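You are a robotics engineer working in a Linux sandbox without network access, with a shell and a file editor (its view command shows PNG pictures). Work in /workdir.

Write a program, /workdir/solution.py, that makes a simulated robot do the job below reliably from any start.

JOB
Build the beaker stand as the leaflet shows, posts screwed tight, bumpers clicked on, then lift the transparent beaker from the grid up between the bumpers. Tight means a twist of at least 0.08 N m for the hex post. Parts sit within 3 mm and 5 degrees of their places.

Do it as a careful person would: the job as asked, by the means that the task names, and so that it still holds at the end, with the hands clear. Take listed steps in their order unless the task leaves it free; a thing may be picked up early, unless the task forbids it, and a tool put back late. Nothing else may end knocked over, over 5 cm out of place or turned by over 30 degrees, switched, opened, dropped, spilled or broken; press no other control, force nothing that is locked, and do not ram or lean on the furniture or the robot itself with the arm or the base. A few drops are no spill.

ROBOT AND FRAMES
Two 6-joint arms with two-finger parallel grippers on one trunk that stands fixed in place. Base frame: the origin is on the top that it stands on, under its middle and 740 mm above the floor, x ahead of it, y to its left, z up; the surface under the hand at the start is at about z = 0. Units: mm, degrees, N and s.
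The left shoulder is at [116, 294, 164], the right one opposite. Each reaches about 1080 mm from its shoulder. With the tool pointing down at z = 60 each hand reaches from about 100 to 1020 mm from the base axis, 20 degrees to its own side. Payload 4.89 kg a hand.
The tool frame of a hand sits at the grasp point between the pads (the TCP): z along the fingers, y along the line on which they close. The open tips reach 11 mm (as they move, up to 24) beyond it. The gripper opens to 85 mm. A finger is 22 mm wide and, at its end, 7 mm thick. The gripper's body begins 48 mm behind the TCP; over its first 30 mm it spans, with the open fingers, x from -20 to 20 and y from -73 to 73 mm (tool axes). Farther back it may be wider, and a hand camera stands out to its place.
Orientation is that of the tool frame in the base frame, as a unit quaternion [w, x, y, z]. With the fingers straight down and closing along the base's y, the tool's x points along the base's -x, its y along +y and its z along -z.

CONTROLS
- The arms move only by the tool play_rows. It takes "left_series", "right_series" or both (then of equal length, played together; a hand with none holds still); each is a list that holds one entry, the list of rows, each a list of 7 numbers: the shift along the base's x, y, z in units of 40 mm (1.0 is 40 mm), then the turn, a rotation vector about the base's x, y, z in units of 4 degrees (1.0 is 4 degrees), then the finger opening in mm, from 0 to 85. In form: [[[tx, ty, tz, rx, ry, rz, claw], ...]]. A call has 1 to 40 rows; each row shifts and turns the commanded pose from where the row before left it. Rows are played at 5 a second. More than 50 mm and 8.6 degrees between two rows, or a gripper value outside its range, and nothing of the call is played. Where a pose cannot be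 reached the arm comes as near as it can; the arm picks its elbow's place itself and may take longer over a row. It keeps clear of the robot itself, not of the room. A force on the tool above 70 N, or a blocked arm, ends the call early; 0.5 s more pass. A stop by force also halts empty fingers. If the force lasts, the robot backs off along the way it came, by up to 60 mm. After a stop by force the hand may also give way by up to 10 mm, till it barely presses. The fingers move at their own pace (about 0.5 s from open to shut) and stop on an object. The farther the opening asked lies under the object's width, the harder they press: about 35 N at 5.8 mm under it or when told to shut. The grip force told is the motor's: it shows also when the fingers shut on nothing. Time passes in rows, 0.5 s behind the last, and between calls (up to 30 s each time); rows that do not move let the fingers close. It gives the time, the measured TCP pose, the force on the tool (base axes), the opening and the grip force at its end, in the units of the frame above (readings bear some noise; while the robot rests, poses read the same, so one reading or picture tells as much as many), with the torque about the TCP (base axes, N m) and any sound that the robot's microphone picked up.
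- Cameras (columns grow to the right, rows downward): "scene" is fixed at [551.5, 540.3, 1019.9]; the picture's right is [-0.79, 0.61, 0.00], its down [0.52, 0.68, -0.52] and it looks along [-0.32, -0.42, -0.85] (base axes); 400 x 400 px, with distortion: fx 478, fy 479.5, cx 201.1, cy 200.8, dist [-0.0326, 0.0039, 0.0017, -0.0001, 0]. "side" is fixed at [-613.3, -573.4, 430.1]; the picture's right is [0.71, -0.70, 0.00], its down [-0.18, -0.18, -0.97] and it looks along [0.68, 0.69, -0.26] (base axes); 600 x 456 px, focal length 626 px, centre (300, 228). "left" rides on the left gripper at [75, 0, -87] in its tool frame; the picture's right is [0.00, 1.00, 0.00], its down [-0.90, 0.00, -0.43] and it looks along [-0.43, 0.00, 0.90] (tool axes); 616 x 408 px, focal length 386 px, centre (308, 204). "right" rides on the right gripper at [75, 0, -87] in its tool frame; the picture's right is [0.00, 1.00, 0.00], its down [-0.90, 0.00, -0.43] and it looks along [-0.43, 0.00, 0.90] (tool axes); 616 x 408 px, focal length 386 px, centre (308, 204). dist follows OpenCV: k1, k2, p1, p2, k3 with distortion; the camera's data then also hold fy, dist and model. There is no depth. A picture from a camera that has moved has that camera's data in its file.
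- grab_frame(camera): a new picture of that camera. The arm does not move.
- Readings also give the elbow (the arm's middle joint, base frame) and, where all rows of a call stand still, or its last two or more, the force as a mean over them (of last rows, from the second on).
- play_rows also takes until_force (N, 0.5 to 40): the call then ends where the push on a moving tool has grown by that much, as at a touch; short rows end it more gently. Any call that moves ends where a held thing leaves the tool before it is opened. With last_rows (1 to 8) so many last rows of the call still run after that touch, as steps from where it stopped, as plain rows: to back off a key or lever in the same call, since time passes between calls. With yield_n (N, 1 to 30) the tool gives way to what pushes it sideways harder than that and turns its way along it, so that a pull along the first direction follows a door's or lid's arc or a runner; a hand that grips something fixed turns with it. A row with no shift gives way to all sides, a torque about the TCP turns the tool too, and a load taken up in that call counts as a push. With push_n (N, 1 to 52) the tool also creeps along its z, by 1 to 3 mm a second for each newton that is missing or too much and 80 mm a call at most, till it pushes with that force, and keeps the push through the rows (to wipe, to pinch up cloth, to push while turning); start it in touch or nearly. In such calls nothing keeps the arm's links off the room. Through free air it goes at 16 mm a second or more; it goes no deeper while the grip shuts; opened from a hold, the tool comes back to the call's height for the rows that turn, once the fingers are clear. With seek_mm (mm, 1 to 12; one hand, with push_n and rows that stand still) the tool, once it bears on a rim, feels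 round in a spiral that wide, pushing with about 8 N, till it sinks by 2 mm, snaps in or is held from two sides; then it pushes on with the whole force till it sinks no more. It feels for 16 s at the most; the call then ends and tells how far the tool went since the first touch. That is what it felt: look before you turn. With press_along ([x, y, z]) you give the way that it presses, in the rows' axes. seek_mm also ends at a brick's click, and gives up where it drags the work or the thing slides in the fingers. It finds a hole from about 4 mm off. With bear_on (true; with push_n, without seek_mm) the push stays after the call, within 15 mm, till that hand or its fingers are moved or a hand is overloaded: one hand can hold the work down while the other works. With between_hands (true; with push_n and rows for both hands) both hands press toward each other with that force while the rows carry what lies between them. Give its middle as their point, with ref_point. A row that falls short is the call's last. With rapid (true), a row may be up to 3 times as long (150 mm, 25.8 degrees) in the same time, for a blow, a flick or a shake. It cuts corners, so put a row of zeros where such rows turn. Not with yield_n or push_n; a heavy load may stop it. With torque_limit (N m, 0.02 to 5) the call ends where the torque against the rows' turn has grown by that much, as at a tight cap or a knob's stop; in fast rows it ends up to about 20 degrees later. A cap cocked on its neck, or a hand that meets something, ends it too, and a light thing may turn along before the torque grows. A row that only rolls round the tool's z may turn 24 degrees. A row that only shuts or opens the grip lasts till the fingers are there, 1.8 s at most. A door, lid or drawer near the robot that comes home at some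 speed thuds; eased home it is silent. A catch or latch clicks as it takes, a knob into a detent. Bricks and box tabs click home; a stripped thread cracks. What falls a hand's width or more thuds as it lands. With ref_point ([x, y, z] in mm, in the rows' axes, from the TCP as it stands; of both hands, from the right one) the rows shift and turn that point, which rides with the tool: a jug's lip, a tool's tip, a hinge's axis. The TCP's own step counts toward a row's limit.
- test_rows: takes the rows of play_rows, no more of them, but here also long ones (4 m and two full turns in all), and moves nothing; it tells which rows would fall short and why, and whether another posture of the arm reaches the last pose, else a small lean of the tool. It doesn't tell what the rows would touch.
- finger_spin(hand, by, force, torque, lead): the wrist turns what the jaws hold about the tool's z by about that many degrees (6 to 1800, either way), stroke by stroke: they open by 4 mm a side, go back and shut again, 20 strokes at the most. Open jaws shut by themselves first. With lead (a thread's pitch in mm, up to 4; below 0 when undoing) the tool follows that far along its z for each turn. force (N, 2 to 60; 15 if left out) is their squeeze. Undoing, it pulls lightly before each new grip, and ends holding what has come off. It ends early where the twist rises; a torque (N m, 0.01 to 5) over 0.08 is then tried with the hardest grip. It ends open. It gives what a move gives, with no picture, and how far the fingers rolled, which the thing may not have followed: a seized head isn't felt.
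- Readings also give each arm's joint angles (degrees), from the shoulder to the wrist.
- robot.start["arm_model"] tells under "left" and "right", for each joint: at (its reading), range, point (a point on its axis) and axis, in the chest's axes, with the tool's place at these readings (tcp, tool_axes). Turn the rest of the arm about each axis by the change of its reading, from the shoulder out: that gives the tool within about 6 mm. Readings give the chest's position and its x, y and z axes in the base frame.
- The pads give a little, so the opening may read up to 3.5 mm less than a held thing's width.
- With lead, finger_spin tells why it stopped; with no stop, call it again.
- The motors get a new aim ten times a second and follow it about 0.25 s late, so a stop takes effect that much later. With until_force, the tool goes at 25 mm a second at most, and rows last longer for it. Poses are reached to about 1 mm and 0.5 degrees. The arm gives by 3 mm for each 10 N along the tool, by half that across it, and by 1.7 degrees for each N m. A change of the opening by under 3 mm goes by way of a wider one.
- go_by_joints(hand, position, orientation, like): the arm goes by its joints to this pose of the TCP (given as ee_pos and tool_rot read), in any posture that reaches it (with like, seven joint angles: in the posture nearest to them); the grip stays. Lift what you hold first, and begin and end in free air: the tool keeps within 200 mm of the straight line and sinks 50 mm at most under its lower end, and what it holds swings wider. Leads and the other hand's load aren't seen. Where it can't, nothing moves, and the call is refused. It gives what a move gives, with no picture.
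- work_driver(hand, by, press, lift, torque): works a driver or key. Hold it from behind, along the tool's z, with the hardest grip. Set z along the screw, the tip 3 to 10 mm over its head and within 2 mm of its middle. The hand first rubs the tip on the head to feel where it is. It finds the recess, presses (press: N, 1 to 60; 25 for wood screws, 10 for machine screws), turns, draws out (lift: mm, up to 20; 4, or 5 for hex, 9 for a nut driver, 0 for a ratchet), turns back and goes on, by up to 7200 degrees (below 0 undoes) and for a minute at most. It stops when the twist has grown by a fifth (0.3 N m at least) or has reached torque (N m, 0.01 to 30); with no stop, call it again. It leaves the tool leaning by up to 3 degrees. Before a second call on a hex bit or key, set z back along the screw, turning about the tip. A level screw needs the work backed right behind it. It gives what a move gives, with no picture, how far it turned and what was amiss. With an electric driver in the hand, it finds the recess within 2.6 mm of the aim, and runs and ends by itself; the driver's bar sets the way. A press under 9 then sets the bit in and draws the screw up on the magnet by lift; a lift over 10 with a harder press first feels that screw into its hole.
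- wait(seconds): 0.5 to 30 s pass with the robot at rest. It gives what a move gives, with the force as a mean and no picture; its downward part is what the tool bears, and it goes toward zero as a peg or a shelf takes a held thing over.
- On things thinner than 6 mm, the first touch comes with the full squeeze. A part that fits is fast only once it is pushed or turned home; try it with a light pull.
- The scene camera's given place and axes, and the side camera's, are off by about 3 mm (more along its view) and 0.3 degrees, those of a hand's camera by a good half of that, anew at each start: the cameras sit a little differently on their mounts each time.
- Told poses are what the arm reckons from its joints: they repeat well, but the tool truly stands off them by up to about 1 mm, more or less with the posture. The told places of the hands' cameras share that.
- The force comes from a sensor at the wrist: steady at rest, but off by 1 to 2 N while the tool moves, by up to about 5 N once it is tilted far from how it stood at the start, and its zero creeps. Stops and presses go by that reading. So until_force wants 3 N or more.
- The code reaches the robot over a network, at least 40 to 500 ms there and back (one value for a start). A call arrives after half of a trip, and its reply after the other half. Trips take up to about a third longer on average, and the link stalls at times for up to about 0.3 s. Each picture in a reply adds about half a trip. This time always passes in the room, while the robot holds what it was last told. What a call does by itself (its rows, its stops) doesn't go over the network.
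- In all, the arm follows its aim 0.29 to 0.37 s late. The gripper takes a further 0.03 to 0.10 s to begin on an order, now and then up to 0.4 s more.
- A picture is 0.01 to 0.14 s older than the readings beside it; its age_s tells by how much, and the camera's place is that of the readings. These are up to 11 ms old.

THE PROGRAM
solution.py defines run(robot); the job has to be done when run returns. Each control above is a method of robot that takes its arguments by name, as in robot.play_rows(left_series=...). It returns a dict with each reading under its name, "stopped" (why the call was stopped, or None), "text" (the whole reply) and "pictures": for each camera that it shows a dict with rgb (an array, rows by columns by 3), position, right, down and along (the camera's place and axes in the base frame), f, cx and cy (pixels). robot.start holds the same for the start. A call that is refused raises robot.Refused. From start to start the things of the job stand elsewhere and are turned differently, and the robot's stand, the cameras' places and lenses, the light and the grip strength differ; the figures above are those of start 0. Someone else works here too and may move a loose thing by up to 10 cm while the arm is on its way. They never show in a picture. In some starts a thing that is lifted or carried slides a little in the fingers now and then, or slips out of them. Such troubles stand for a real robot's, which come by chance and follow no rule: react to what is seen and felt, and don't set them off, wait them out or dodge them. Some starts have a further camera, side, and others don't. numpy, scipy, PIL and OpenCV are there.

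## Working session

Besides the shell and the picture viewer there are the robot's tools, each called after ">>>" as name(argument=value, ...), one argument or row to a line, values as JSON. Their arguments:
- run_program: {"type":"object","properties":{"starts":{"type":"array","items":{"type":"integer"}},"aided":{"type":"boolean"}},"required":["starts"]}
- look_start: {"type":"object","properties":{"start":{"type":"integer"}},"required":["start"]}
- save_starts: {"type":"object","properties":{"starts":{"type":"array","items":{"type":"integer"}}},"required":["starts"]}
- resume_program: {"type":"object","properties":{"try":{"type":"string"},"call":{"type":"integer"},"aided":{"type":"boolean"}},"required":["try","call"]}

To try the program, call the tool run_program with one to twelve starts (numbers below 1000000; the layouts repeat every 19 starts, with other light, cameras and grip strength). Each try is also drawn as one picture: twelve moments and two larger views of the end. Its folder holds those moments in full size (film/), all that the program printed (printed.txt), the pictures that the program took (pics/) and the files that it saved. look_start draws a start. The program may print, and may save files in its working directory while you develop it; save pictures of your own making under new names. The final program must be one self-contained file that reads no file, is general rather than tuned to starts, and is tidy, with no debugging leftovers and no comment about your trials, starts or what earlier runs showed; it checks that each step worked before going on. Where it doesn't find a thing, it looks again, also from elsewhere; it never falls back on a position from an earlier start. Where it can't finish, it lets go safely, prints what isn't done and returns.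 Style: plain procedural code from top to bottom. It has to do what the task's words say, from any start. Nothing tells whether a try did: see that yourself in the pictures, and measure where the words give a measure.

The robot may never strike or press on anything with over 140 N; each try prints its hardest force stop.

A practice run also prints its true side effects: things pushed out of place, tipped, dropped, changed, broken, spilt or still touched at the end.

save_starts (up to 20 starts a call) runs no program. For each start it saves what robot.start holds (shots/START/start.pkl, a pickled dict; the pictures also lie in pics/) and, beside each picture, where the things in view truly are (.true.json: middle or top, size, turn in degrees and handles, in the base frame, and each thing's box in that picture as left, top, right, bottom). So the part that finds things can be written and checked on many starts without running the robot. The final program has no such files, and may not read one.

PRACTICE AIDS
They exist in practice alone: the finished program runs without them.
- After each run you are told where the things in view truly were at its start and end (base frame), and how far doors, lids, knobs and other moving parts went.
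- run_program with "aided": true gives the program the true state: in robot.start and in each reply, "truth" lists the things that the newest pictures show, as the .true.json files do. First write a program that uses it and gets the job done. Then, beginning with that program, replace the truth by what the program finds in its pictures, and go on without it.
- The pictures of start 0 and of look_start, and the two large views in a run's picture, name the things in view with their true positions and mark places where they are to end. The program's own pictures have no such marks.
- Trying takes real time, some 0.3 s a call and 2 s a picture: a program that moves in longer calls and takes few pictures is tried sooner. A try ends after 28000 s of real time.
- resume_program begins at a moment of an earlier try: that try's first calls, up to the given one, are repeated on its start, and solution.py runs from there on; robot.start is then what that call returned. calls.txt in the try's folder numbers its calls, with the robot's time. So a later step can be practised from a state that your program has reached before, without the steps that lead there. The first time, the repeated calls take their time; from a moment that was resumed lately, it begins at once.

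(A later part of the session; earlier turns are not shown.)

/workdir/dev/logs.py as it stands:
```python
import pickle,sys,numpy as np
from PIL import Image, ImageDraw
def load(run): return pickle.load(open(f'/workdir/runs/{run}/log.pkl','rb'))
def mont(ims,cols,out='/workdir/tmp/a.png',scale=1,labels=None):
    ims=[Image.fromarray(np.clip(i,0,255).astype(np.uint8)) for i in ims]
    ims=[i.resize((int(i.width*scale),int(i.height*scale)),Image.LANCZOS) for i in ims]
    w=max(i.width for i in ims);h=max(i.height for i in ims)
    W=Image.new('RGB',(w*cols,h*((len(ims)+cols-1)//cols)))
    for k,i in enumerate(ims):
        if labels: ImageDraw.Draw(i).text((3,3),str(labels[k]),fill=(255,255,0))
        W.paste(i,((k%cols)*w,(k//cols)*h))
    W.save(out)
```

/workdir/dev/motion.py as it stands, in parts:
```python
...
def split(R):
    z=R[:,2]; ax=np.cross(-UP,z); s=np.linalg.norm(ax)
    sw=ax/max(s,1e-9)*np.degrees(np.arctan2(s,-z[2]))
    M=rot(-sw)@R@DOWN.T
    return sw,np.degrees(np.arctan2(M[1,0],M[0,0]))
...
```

```bash
cd /workdir; for r in runs/01[679]_*; do echo "$r: carries $(grep -ac '  hold ' $r/printed.txt) slips: $(grep -a 'slipped out' $r/printed.txt | sed 's/.*the \(.*\) slipped.*/\1/' | tr '\n' ',') slides: $(grep -a 'inhand' $r/printed.txt | python3 -c "
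import sys,re
o=[]
for l in sys.stdin:
    m=re.search(r'inhand (\w+).*slid \[(.*?)\]',l)
    if m:
        v=[float(x) for x in m.group(2).split()]
        if v[2]>4.9: o.append('%s %.0f'%(m.group(1),v[2]))
print(', '.join(o))")"; done; python3 dev/logs2.py 019_start18 59 124 >/dev/null
```

```text
runs/016_start1: carries 8 slips:  slides: 
runs/016_start13: carries 1 slips: hex post,{held[hand]['kind']},hex post, slides: 
runs/016_start2: carries 10 slips:  slides: 
runs/016_start3: carries 4 slips: hex post,{held[hand]['kind']},hex post, slides: 
runs/016_start4: carries 14 slips: pinned deck, slides: 
runs/016_start6: carries 4 slips:  slides: 
runs/017_start13: carries 16 slips:  slides: 
runs/017_start2: carries 16 slips:  slides: 
runs/017_start3: carries 16 slips:  slides: 
runs/017_start6: carries 10 slips:  slides: spacer 19, spacer 7
runs/019_start0: carries 9 slips:  slides: 
runs/019_start1: carries 10 slips: hex post,hex post,hex post, slides: hex 14, hex 36, hex 10
runs/019_start18: carries 3 slips:  slides: 
runs/019_start9: carries 23 slips: hex post,hex post, slides: 
```

View /workdir/tmp/a.png

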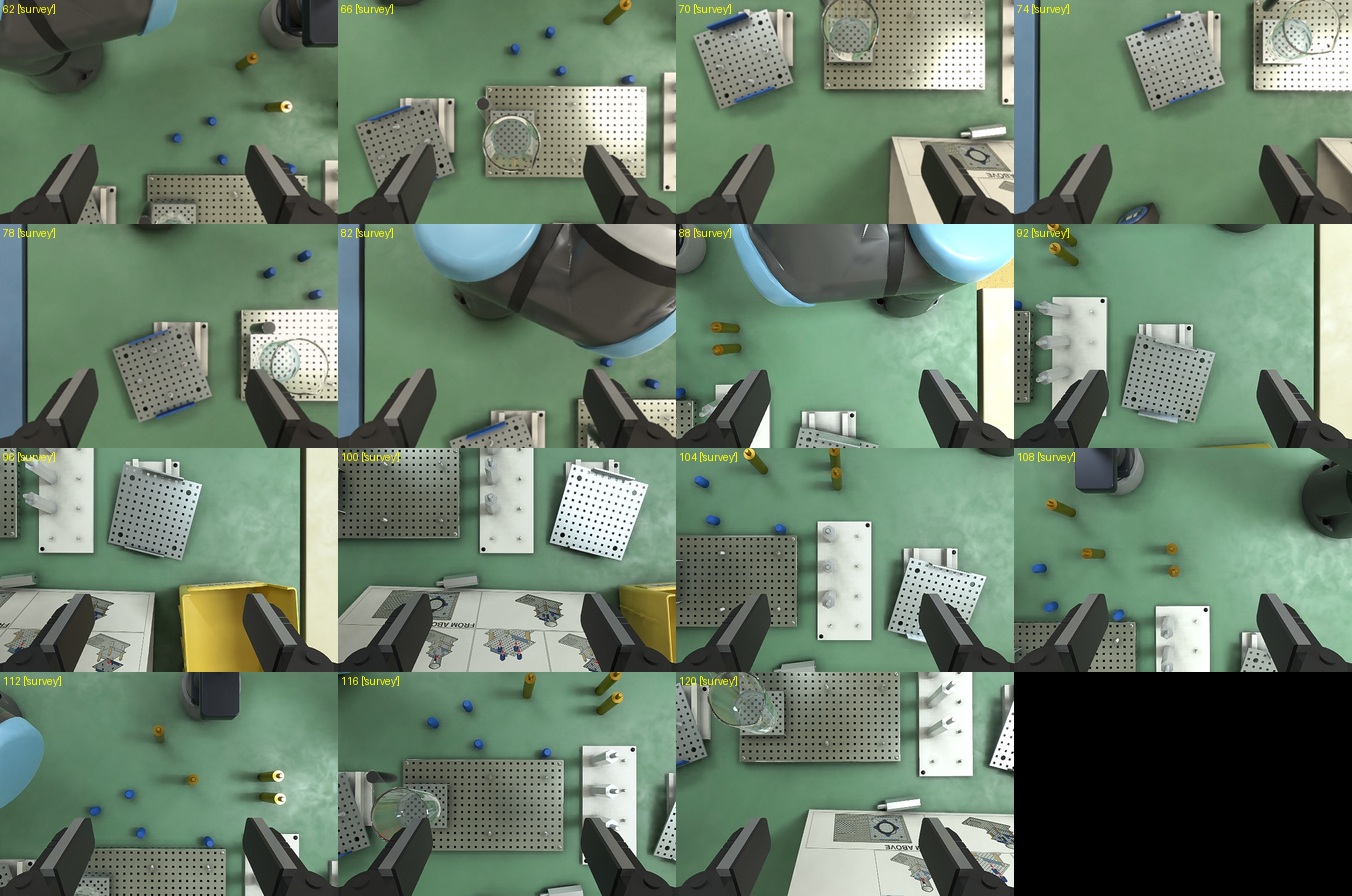

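```bash
cd /workdir && wc -l src/*.py && ls runs
```

```text
  146 src/a_base.py
   86 src/b_motion.py
  162 src/c_view.py
  191 src/d_outline.py
  122 src/e_parts.py
   88 src/f_deck.py
   39 src/g_beaker.py
  159 src/h_room.py
  186 src/i_look.py
  422 src/j_work.py
 1601 total
002_start1
003_start1
004_start1
005_start11
006_start11
007_start0
007_start1
007_start13
007_start15
007_start18
007_start6
007_start9
008_start11
009_start11
010_start11
011_start11
012_start11
013_start11
014_start11
014_start6
015_start11
016_start1
016_start13
016_start2
016_start3
016_start4
016_start6
017_start13
017_start2
017_start3
017_start6
018_start9
019_start0
019_start1
019_start18
019_start9
```

```bash
cd /workdir && cat src/a_base.py src/b_motion.py src/h_room.py
```

```text
"""Builds the beaker stand of the leaflet and lifts the beaker onto it.

Lengths are in mm and angles in degrees. A frame or pose is a pair (origin, rotation matrix).
A part is a dict with its kind, its frame and the score of the sighting. The frame of a post,
spacer, bumper or beaker sits under the middle of its foot; that of a deck on its top face.
"""
import cv2
import numpy as np
from scipy.optimize import least_squares
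from scipy.spatial import cKDTree
from scipy.spatial.transform import Rotation

HANDS = ("left", "right")
OTHER = {"left": "right", "right": "left"}
SIDE = {"left": 1, "right": -1}
UP = np.array([0.0, 0.0, 1.0])
DOWN = np.diag([-1.0, 1.0, -1.0])
CAMERA_AT = np.array([75.0, 0.0, -87.0])
CAMERA_LEAN = 25.5
OPEN = 85.0
SLIDE = 35.0        # the room left under a carried part, in case it slides in the fingers

PITCH = 12.7
PLATE_TOP = 12.7
PLATE_NODES = np.array([(i, j) for i in range(-6, 7) for j in range(-15, 7)])
DECK_NODES = np.array([(i, j) for i in range(-5, 6) for j in range(-5, 6)
                       if (abs(i), abs(j)) != (4, 4)])
CORNERS = 4 * PITCH * np.array([(1, -1), (1, 1), (-1, -1), (-1, 1)])
PINS = 41.9 * np.array([(1, 0), (0, 1), (0, -1), (-1, 0)])
MIDDLE = np.zeros((1, 2))

# The leaflet's steps in their order: where the parts go on the stand and how high above the base
# plate, the turns they may have there, and the height of the stud, pin or rim they pass on the way.
STEPS = {
    "hex post": dict(places=CORNERS, height=0.0, turns=range(30, 390, 60), peg=12.0),
    "plain deck": dict(places=MIDDLE, height=63.0, turns=(0, 180), peg=16.0),
    "spacer": dict(places=CORNERS, height=63.0, turns=range(0, 360, 15), peg=13.0),
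    "pinned deck": dict(places=MIDDLE, height=126.0, turns=(0, 180), peg=9.0),
    "bumper": dict(places=PINS, height=127.8, turns=range(0, 360, 15), peg=11.5),
    "beaker": dict(places=MIDDLE, height=126.0, turns=(45,), peg=23.0),
}
SMALL = ("hex post", "spacer", "bumper")
DECKS = ("plain deck", "pinned deck")

readings = {}                                       # the robot's latest readings
mount = {hand: np.zeros(6) for hand in HANDS}       # each hand camera's mounting error
stand = {}                                          # the stand's frame, as each hand reckons it
nudge = {hand: np.zeros(3) for hand in HANDS}       # where each hand feels the stand, less that
table = dict(surveys=0)                             # its bare spots and the fixed things on it
loose, fitted = [], []                              # the parts lying about and those built in
doubts = []                                         # the sightings that have led to nothing
jaws = {hand: OPEN for hand in HANDS}               # the opening last asked of each hand
held = {}                                           # the part in each hand, in the tool's frame


class Trouble(Exception):
    """A step that did not work out."""


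# ---------------------------------------------------------------- geometry

def unit(v):
    v = np.asarray(v, float)
    return v / np.maximum(np.linalg.norm(v, axis=-1, keepdims=True), 1e-9)


def turn(vector):
    return Rotation.from_rotvec(np.array(vector, float), degrees=True).as_matrix()


def turn_vector(matrix):
    return Rotation.from_matrix(matrix).as_rotvec(degrees=True)


def yawed(angle):
    return turn([0, 0, angle])


def heading(v):
    return np.degrees(np.arctan2(v[1], v[0]))


def wrapped(angle, period=360):
    return (angle + period / 2) % period - period / 2


def tilt(axis):
    return np.degrees(np.arccos(np.clip(axis[2], -1, 1)))


def swing(axis):
    """The rotation vector that takes the vertical to this axis."""
    return unit(np.cross(UP, axis)) * tilt(axis)


def lean_and_yaw(rot):
    lean = swing(-rot[:, 2])
    return lean, heading((turn(-lean) @ rot @ DOWN)[:, 0])


def at_height(point, z):
    return np.array([point[0], point[1], z], float)


def apart(first, second):
    """The level distance between two points."""
    return np.hypot(first[0] - second[0], first[1] - second[1])


def lifted(xy, z=0.0):
    xy = np.asarray(xy, float)
    return np.concatenate([xy, np.full(xy.shape[:-1] + (1,), z)], axis=-1)


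def mesh(*ranges):
    return np.stack(np.meshgrid(*ranges, indexing="ij"), axis=-1)


def grid(*ranges):
    return mesh(*ranges).reshape(-1, len(ranges))


def placed(frame, points):
    """Points given in a frame, in the base frame."""
    return frame[0] + np.asarray(points, float) @ frame[1].T


def within(frame, points):
    return (np.asarray(points, float) - frame[0]) @ frame[1]


def joined(outer, inner):
    """A frame that is given in the outer frame, in the base frame."""
    return placed(outer, inner[0]), outer[1] @ inner[1]


def inverse(frame):
    return -frame[0] @ frame[1], frame[1].T


def raised(pose, by):
    return pose[0] + by * UP, pose[1]


def backed(pose, by):
    return pose[0] - by * pose[1][:, 2], pose[1]


# ------------------------------------------------------------------ motion

def noted(reply):
    readings.update(reply)
    return reply


def tool(hand):
    w, x, y, z = readings[hand + "_tool_rot"]
    return np.array(readings[hand + "_ee_pos"], float), Rotation.from_quat([x, y, z, w]).as_matrix()


def arm_normal(hand, position, rot):
    """The level direction to the left of the plane in which the arm bends at this pose."""
    wrist = position - 242 * rot[:, 2] - readings["arm_model"][hand]["point"][0]
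    offset = np.degrees(np.arcsin(min(1, 127 / np.hypot(wrist[0], wrist[1]))))
    return yawed(heading(wrist) + SIDE[hand] * offset)[:, 1]


def wrist_roll(hand, position, rot):
    """About what the last joint reads at this pose."""
    across = arm_normal(hand, position, rot) @ rot
    return SIDE[hand] * np.degrees(np.arctan2(-across[0], across[1]))


def poses_between(hand, start, end, step, degrees):
    """Poses along a straight line, turning the way that the wrist's range allows."""
    (lean0, yaw0), (lean1, yaw1) = lean_and_yaw(start[1]), lean_and_yaw(end[1])
    shift = end[0] - start[0]
    roll = SIDE[hand] * (wrist_roll(hand, *end) - wrist_roll(hand, *start))
    spin = roll + wrapped(yaw1 - yaw0 - roll)
    angle = np.hypot(spin, np.linalg.norm(lean1 - lean0))
    count = max(1, int(np.ceil(max(np.linalg.norm(shift) / step, angle / degrees))))
    return [(start[0] + shift * s, turn(lean0 + (lean1 - lean0) * s) @ yawed(yaw0 + spin * s) @ DOWN)
            for s in np.linspace(0, 1, count + 1)]


def still(hand, count):
    return [[0.0] * 6 + [float(jaws[hand])]] * count


def rows_through(hand, poses, step, degrees):
    """The rows that take the tool through these poses, with a halt at each."""
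    rows = []
    for start, end in zip([tool(hand)] + poses, poses):
        way = poses_between(hand, start, end, step, degrees)
        rows += [[*((b[0] - a[0]) / 40).tolist(), *(turn_vector(b[1] @ a[1].T) / 4).tolist(), float(jaws[hand])]
                 for a, b in zip(way, way[1:])] + still(hand, 1)
    return rows


def play(robot, hand, rows, **options):
    """Plays the rows and makes sure that the hand has not lost what it holds."""
    for first in range(0, len(rows), 40):
        reply = noted(robot.play_rows(**{hand + "_series": [rows[first:first + 40]]}, **options))
        if hand in held and reply[hand + "_opening"] < 0.6 * held[hand]["width"]:
            raise Trouble(f"the {held.pop(hand)['kind']} slipped out of the fingers")
        if reply["stopped"]:
            break
    return reply


def set_jaws(robot, hand, opening):
    """Opens or shuts the fingers and returns the opening that they come to."""
    jaws[hand] = opening
    return play(robot, hand, still(hand, 3))[hand + "_opening"]


def move(robot, hand, poses, step=40.0, degrees=8.0, **options):
    reply = play(robot, hand, rows_through(hand, poses, step, degrees), **options)
    if np.linalg.norm(tool(hand)[0] - poses[-1][0]) > 4:
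        raise Trouble(f"the {hand} hand stopped short: {reply['stopped'] or 'it is held back'}")


def in_reach(robot, hand, poses):
    reply = robot.test_rows(**{hand + "_series": [rows_through(hand, poses, 200, 40)]})
    return "every row is in reach" in reply["text"]


def camera_pose(target, distance, yaw, lean=0.0):
    """The tool pose whose camera looks at the target, leaning forward by that much."""
    rot = yawed(yaw) @ turn([0, CAMERA_LEAN - lean, 0]) @ DOWN
    along = rot @ turn([0, -CAMERA_LEAN, 0]) @ UP
    return np.asarray(target, float) - distance * along - rot @ CAMERA_AT, rot


# ------------------------------------------------------- room for the hands

def drum(radius, low, high, step=5.0):
    """Points on the side and the top of an upright cylinder."""
    def ring(r):
        angles = np.linspace(0, 2 * np.pi, int(2 * np.pi * r / step) + 1, endpoint=False)
        return r * np.column_stack([np.cos(angles), np.sin(angles)])

    side = [lifted(ring(radius), z) for z in np.linspace(low, high, int((high - low) / step) + 2)]
    return np.vstack(side + [lifted(ring(r), high) for r in np.arange(0, radius - 1, step)])


def block(*spans, step=6.0):
    return grid(*(np.linspace(low, high, int(np.ceil((high - low) / step)) + 1) for low, high in spans))


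# Level faces are drawn this much too low, since finger tips may come closer to them.
FLOOR_GRACE = 3.0
DECK_BULK = np.vstack([block((-70, 70), (-70, 70), (-FLOOR_GRACE, -FLOOR_GRACE))]
                      + [block((x, x), (-TAB_HALF, TAB_HALF), (0, TAB_HIGH)) for x in (-68.5, 68.5)])
BULK = {
    "hex post": np.vstack([drum(10.5, 0, 60), drum(4, 60, 76)]),
    "spacer": np.vstack([drum(9, 0, 60), drum(4, 60, 69)]),
    "bumper": drum(8.2, 0, 21),
    "plain deck": DECK_BULK,
    "pinned deck": np.vstack([DECK_BULK] + [drum(3, 0, 13) + pin for pin in lifted(PINS)]),
    "beaker": np.vstack([drum(40, 0, 82), drum(10, 0, 48) + HANDLE_FOOT]),
}
RISER = np.array([0.0, -162.5, 0.0])
PLATE_BULK = np.vstack([block((-83, 83), (-197, 83), (-FLOOR_GRACE, -FLOOR_GRACE)),
                        block((-33, 33), (-33, 33), (0, 18)) + RISER]
                       + [drum(3, 0, 12) + corner for corner in lifted(CORNERS)])
ARM_BASE = np.array([60.0, 420.0])
ROBOT_BULK = np.vstack([drum(52, 0, 100, 8), drum(28, 100, 500, 12)]
                       + [drum(82, 0, 240, 12) + lifted(ARM_BASE * (1, side)) for side in (-1, 1)])


def bulk(part):
    return placed(part["frame"], BULK[part["kind"]])


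def obstacles(but=None):
    """Points on all that is known to stand on the table, and where the beaker is due until it is seen."""
    plate = [placed(frame, PLATE_BULK) for frame in stand.values()][:1]
    if plate and "fixed" not in table:
        plate.append(placed(stand["left"], drum(76, 0, 100) + RISER))
    parts = fitted + [part for kind in STEPS for part in likely(kind)]
    return np.vstack([ROBOT_BULK, table.get("fixed", ROBOT_BULK[:1])] + plate
                     + [bulk(part) for part in parts if part is not but])


def outside(*excesses):
    """The distance to a box or cylinder, from how far a point exceeds each of its bounds."""
    return np.sqrt(sum(np.maximum(each, 0) ** 2 for each in excesses)) + np.minimum(np.max(excesses, axis=0), 0)


def hand_gap(hand, pose, opening, points):
    """How near the fingers, gripper, camera, wrist and shoulder come to the points; 0 if they touch the table."""
    depths, halves, _, outers = np.array(finger_sections(opening)[::-1]).T
    wrist = pose[0] - 242 * pose[1][:, 2]
    across = SIDE[hand] * arm_normal(hand, *pose)
    bend = wrist - 100 * SIDE[hand] * unit(np.cross(pose[1][:, 2], across))
    balls = [(placed(pose, (80, 0, -97)), 30), (placed(pose, (45, 0, -120)), 28),
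             (wrist, 58), (bend, 58), (bend + 127 * across, 62),
             (lifted(ARM_BASE * (1, SIDE[hand]), 164) - 180 * across, 64)]
    lowest = min(placed(pose, grid((-11, 11), (-outers[-1], outers[-1]), depths[-1:]))[:, 2].min(),
                 *(middle[2] - radius - 10 for middle, radius in balls))
    if lowest < 0:
        return 0.0
    points = points[points[:, 2] > lowest - 30]
    x, y, z = within(pose, points[np.linalg.norm(points - pose[0], axis=1) < 190]).T
    fingers = outside(np.abs(x) - np.interp(z, depths, halves), np.abs(y) - np.interp(z, depths, outers),
                      np.maximum(z - depths[-1], depths[0] - z))
    gaps = [fingers, outside(np.hypot(x, y) - 40, z - depths[0])]
    points = points[np.hypot(*(np.abs(points[:, :2]) - ARM_BASE).T) > 85]     # the arms mind their bases
    gaps += [np.linalg.norm(points[points[:, 2] > middle[2] - radius - 30] - middle, axis=1) - radius
             for middle, radius in balls]
    return np.concatenate(gaps).min(initial=30)


def way_gap(hand, poses, opening, points, tree):
    """How near the hand and its load come to the points, and to the height of loose parts."""
    gap = 30.0
    for start, end in zip(poses, poses[1:]):
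        for pose in poses_between(hand, start, end, 25, 12):
            gap = min(gap, hand_gap(hand, pose, opening, points))
            lowest = placed(pose, 25 * UP)[2]
            if hand in held:
                load = placed(joined(pose, held[hand]["frame"]), BULK[held[hand]["kind"]][::3])
                gap = min(gap, tree.query(np.vstack([load, load - 22 * UP]), distance_upper_bound=30)[0].min())
                lowest = min(lowest, load[:, 2].min())
            if apart(start[0], end[0]) > 20:
                gap = min(gap, lowest - 80)
    return gap


def route(robot, hand, end, opening):
    """The lowest way up, across and down to the pose that is in reach and keeps clear of
    everything, else the roomiest; None if there is none."""
    start, points = tool(hand), obstacles()
    tree, top, narrow = cKDTree(points), max(start[0][2], end[0][2]), []
    for z in [*np.arange(top, max(top + 1, 430), 25), *np.arange(start[0][2], top, 25)[::-1]]:
        first, last = (at_height(start[0], z), start[1]), (at_height(end[0], z), end[1])
        middle = np.array([400.0, SIDE[hand] * 80, z])
        for via in ([], [(last[0], first[1])], [(first[0], last[1])], [(middle, first[1]), (middle, last[1])]):
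            way = [first, *via, last]
            if all(abs(wrist_roll(hand, *pose)) < 170 for pose in via):
                gap = way_gap(hand, way, max(opening, readings[hand + "_opening"]), points, tree)
                if gap >= 18 and in_reach(robot, hand, way + [end]):
                    return way + [end]
                if 5 < gap < 18:
                    narrow.append((gap - z / 100, way + [end]))
    narrow.sort(key=lambda option: -option[0])
    return next((way for _, way in narrow[:8] if in_reach(robot, hand, way)), None)


def travel(robot, hand, end, opening=0.0):
    """Takes the hand to the pose and tells whether there was a way."""
    way = route(robot, hand, end, opening)
    if way is not None:
        jaws[hand] = opening
        move(robot, hand, way, *((15, 4) if hand in held and held[hand]["kind"] not in SMALL else (40, 8)))
    return way is not None


def park(robot, hand):
    pose = np.array([480.0, SIDE[hand] * 500, 380.0]), DOWN
    if np.linalg.norm(tool(hand)[0] - pose[0]) > 10 and not travel(robot, hand, pose, jaws[hand]):
        raise Trouble(f"the {hand} hand finds no way aside")


def roomy_holds(hand, options, openings, points):
    """Of the options (pose, cost), the poses that the hand can come down to and rise from,
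    the roomiest and cheapest first."""
    rated, middle = [], options[0][0][0]
    points = points[np.linalg.norm(points - middle, axis=1) < 560]
    for pose, cost in sorted(options, key=lambda option: option[1]):
        if sum(worth > 14 - cost for worth, _ in rated) >= 12:
            break
        roll = abs(wrist_roll(hand, *pose))
        gap = 14.0 if roll < 165 else 0.0
        for by, opening in ((0, openings[1]), *((by, openings[0]) for by in (0, 25, 50, 80))):
            if gap > 3:
                gap = min(gap, hand_gap(hand, raised(pose, by), opening, points))
        if gap > 3:
            rated.append((gap - cost - roll / 100, pose))
    return [pose for _, pose in sorted(rated, key=lambda option: -option[0])]


def best_hold(robot, hand, options, openings, points):
    """The best of the roomy poses that is in reach; None if there is none."""
    poses = roomy_holds(hand, options, openings, points)
    for pose in poses[:8] + poses[8::max(1, len(poses) // 24)]:
        by_way = raised(pose, max(90, tool(hand)[0][2] - pose[0][2]))
        if in_reach(robot, hand, [by_way, pose]) or in_reach(robot, hand, [raised(pose, 90), pose]):
            return pose
    return None
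```

```bash
cd /workdir && cat src/i_look.py
```

```text
# ------------------------------------------------------------ taking stock

# The score that a sighting must have to be noted at all.
LEAST = {"hex post": 0.2, "spacer": 0.22, "bumper": 0.27, "plain deck": 0.24, "pinned deck": 0.24, "beaker": 0.15}
MOST_SURVEYS = 8


def missing(kind):
    return len(STEPS[kind]["places"]) - sum(part["kind"] == kind for part in fitted)


def centre_of(part):
    return middle_of(part) if part["kind"] in SMALL else placed(part["frame"], 60 * UP * (part["kind"] == "beaker"))


def times_doubted(part):
    return sum(other["kind"] == part["kind"] and apart(centre_of(other), centre_of(part)) < 20 for other in doubts)


def likely(kind):
    """The best sightings of loose parts of this kind: as many as are missing, and all very good ones."""
    parts = sorted((part for part in loose if part["kind"] == kind),
                   key=lambda part: 0.05 * min(times_doubted(part), 2) - part["score"])
    return [part for k, part in enumerate(parts)
            if k < missing(kind) or (missing(kind) and part["score"] > LEAST[kind] + 0.13)]


def view_from(robot, hand, pose):
    """The picture from this pose, as a list of one; empty if the hand cannot get there."""
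    reached = in_reach(robot, hand, [pose]) and travel(robot, hand, pose, OPEN)
    return [look(robot, hand)] if reached else []


def find_stand(robot):
    """Finds the base plate and sets each hand's camera and reckoning by it."""
    for x, y in ((380, -40), (320, 40), (320, -140), (400, 60), (400, -140), (380, 180), (380, -260)):
        views = view_from(robot, "left", camera_pose([x, y, 0], 420, 0))
        frame = plate_in(views[0], (x - 50, y)) if views else None
        if frame is not None:
            break
    else:
        raise Trouble("the base plate is nowhere to be seen")
    for hand in HANDS:
        park(robot, OTHER[hand])
        views = []
        for yaw, lean in ((0, 0), (80, 0), (-80, 0), (-80, 25), (0, 25), (80, 25)):
            views += view_from(robot, hand, camera_pose(placed(frame, [0, -10, 0]), 265, yaw, lean))
        calibrate(hand, views, frame)


def map_table(views):
    """Notes where the table is bare, where parts may lie, the wall behind, and a bank where something
    large stands beyond the stand: leaning back if it is pale like the leaflet, else upright like a bin."""
    cells = lifted(mesh(np.arange(20, 800, 8.0), np.arange(-760, 760, 8.0)))
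    green, pale = (np.array([sample(view["colours"][name], project(view, cells)) for view in views])
                   for name in ("table", "steel"))
    seen = (green[..., 1] > 0.9).sum(axis=0)
    bare = green[..., 0].sum(axis=0) > 0.6 * np.maximum(seen, 1)
    wide = cv2.morphologyEx(bare.astype(np.uint8), cv2.MORPH_OPEN, np.ones((5, 5), np.uint8)) > 0
    low, high = cells[wide].min(axis=0), cells[wide].max(axis=0)
    inside = (cells[..., 0] <= high[0]) & (cells[..., 1] >= low[1]) & (cells[..., 1] <= high[1])
    covered = inside & (seen > 0) & (green[..., 0].max(axis=0) < 0.5) & (cells[..., 0] > stand["left"][0][0] + 115)
    for deck in loose:
        covered &= np.abs(within(deck["frame"], cells)[..., :2]).max(axis=-1) > 85
    covered = cv2.morphologyEx(covered.astype(np.uint8), cv2.MORPH_OPEN, np.ones((5, 5), np.uint8))
    count, labels = cv2.connectedComponents(covered)
    points = [block((high[0] + 30, high[0] + 30), (-700, 700), (0, 600), step=20)]
    for label in range(1, count):
        own = labels == label
        depth = 8.0 * np.cumsum(own, axis=0)
        if pale[..., 0].sum(axis=0)[own].sum() > 0.5 * seen[own].sum() and own.any(axis=0).sum() > 20:
            points.append((cells + np.minimum(1.75 * depth, 270)[..., None] * UP)[own])
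        else:
            points += [cells[own & (depth < 120)] + z * UP for z in range(10, 140, 20)]
    table.update(bare=cells[bare & inside], taken=cells[~(bare & inside)], fixed=np.vstack(points),
                 open=cKDTree(cells[inside & (np.cumsum(covered, axis=0) == 0)][:, :2]))


def on_table(points):
    return table["open"].query(points[..., :2])[0] < 8 if "open" in table else points[..., 0] > 0


def sightings(views, middle, reach, kind):
    """What in the views looks like a part of this kind within reach of the middle."""
    if kind in DECKS:
        heights = [18.0] + [PLATE_TOP + 63 * k for k in (1, 2) if apart(middle, stand["left"][0]) < reach + 70]
        return find_decks(views, middle, reach + 100, heights)
    spots = grid(*(np.arange(at - reach, at + reach, 2.5) for at in middle[:2]))
    spots = spots[(np.linalg.norm(spots - middle[:2], axis=1) < reach + 15) & on_table(spots)]
    spots = spots[np.any([shown(view, lifted(spots, 20)) for view in views], axis=0)]
    if not len(spots):
        return []
    decks = [part["frame"][0] for part in loose + fitted if part["kind"] in DECKS]
    floors = [0.0, 6.0, PLATE_TOP] + [deck[2] for deck in decks if apart(deck, middle) < reach + 70]
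    if kind == "beaker":
        return find_beaker(views, spots, floors + [31.0])
    studs = [goal_at("left", kind, place)[0] for place in free_places(kind)]
    return find_parts(views, kind, spots, floors, [stud for stud in studs if apart(stud, middle) < reach],
                      10 if reach > 300 else 5)


def take_stock(views, middle, reach, kinds=tuple(STEPS)):
    """Replaces what is known of the loose parts within reach of the middle by what the views show."""
    def is_outdated(part):
        return (part["kind"] in kinds and apart(centre_of(part), middle) < reach
                and sum(shown(view, centre_of(part)) for view in views) >= 2)

    def is_built_in(part):
        built = [ROBOT_BULK] + [bulk(other) for other in fitted if other["kind"] in SMALL]
        if part["kind"] in DECKS:
            return any(other["kind"] in DECKS and np.linalg.norm(other["frame"][0] - part["frame"][0]) < 8
                       for other in fitted)
        return part["kind"] in SMALL and np.median(cKDTree(np.vstack(built)).query(axis_points(part))[0]) < 11.5

    wanted = [kind for kind in kinds if missing(kind)]
    if all(kind in wanted for kind in DECKS):
        wanted.remove(DECKS[0])
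    found = [part for kind in wanted for part in sightings(views, middle, reach, kind)
             if part["score"] > LEAST[part["kind"]] and missing(part["kind"]) and not is_built_in(part)
             and apart(centre_of(part), middle) < reach and on_table(centre_of(part))]
    single = [part["kind"] for part in found if part["kind"] not in SMALL]
    parts = found + [part for part in loose
                     if missing(part["kind"]) and part["kind"] not in single and not is_outdated(part)]
    loose[:] = [part for part in parts if part["kind"] not in SMALL] + distinct(
        [part for part in parts if part["kind"] in SMALL])


def survey(robot):
    """Looks over the whole table; each further time from other places and at another angle."""
    yaw, lean, shift = ((0, 0, 0), (30, 10, 30), (-30, 10, -30))[table["surveys"] % 3]
    table["surveys"] += 1
    views, middle = [], stand["left"][0]
    for hand, lanes in (("right", (-170, -340)), ("left", (360, 170, -20))):
        park(robot, OTHER[hand])
        for k, y in enumerate(lanes):
            for x in np.linspace(170, middle[0] + 125, 3)[::(-1) ** k]:
                views += view_from(robot, hand, camera_pose([x + shift, middle[1] + y + shift, 0], 400, yaw, lean))
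    take_stock(views, middle, 620, DECKS)
    if "fixed" not in table:
        map_table(views)
    take_stock(views, middle, 620, SMALL + ("beaker",))


def views_around(robot, hand, target, distance, count=3):
    """Pictures of the target from sides as different as the room around it allows."""
    park(robot, OTHER[hand])
    points, options = obstacles(), []
    screens = cKDTree(np.vstack([ROBOT_BULK] + [bulk(part) for part in fitted]))
    for yaw in range(0, 360, 15):
        for further in range(0, 160, 40):
            pose = camera_pose(target, distance + further, yaw, CAMERA_LEAN)
            if abs(wrist_roll(hand, *pose)) < 165 and hand_gap(hand, pose, OPEN, points) > 20:
                sight = np.linspace(target, placed(pose, CAMERA_AT), 60)[8:]
                worth = (1 - further / 300) * (1.0 if screens.query(sight)[0].min() > 9 else 0.1)
                options.append((worth, yaw, pose))
                break
    chosen = []
    while options and len(chosen) < count:
        worth = [each * min([110 - abs(wrapped(yaw)) / 20] + [abs(wrapped(yaw - other)) for other, _ in chosen])
                 for each, yaw, _ in options]
        _, yaw, pose = options.pop(int(np.argmax(worth)))
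        if in_reach(robot, hand, [pose]):
            chosen.append((yaw, pose))
    poses = sorted((pose for _, pose in chosen), key=lambda pose: wrist_roll(hand, *pose))
    views = [look(robot, hand) for pose in poses[::-1 if wrist_roll(hand, *tool(hand)) > 0 else 1]
             if travel(robot, hand, pose, OPEN)]
    if len(views) < 2:
        raise Trouble(f"the {hand} hand finds no place to look from")
    return views


def matcher(views, kind, close=False):
    """The function that scores poses of such a part in the views; from close by, a beaker by its handle."""
    if kind in SMALL:
        return lambda origins, rots, layer: outline_match(views, kind, origins, rots, layer)
    match = deck_match if kind in DECKS else handle_match if close else beaker_match
    return lambda origins, rots, layer: match(views, origins, rots, layer)


def resighted(match, part, spread, pivot=(0, 0, 0)):
    """The part where it scores best, after changes like the rows of the spread."""
    frame, _ = best_pose(lambda o, r: match(o, r, "soft"), part["frame"], spread, pivot, 6, 100)
    frame, score = best_pose(lambda o, r: match(o, r, "sharp"), frame, spread / 3, pivot, 8, 100)
    return dict(part, frame=frame, score=score)
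```

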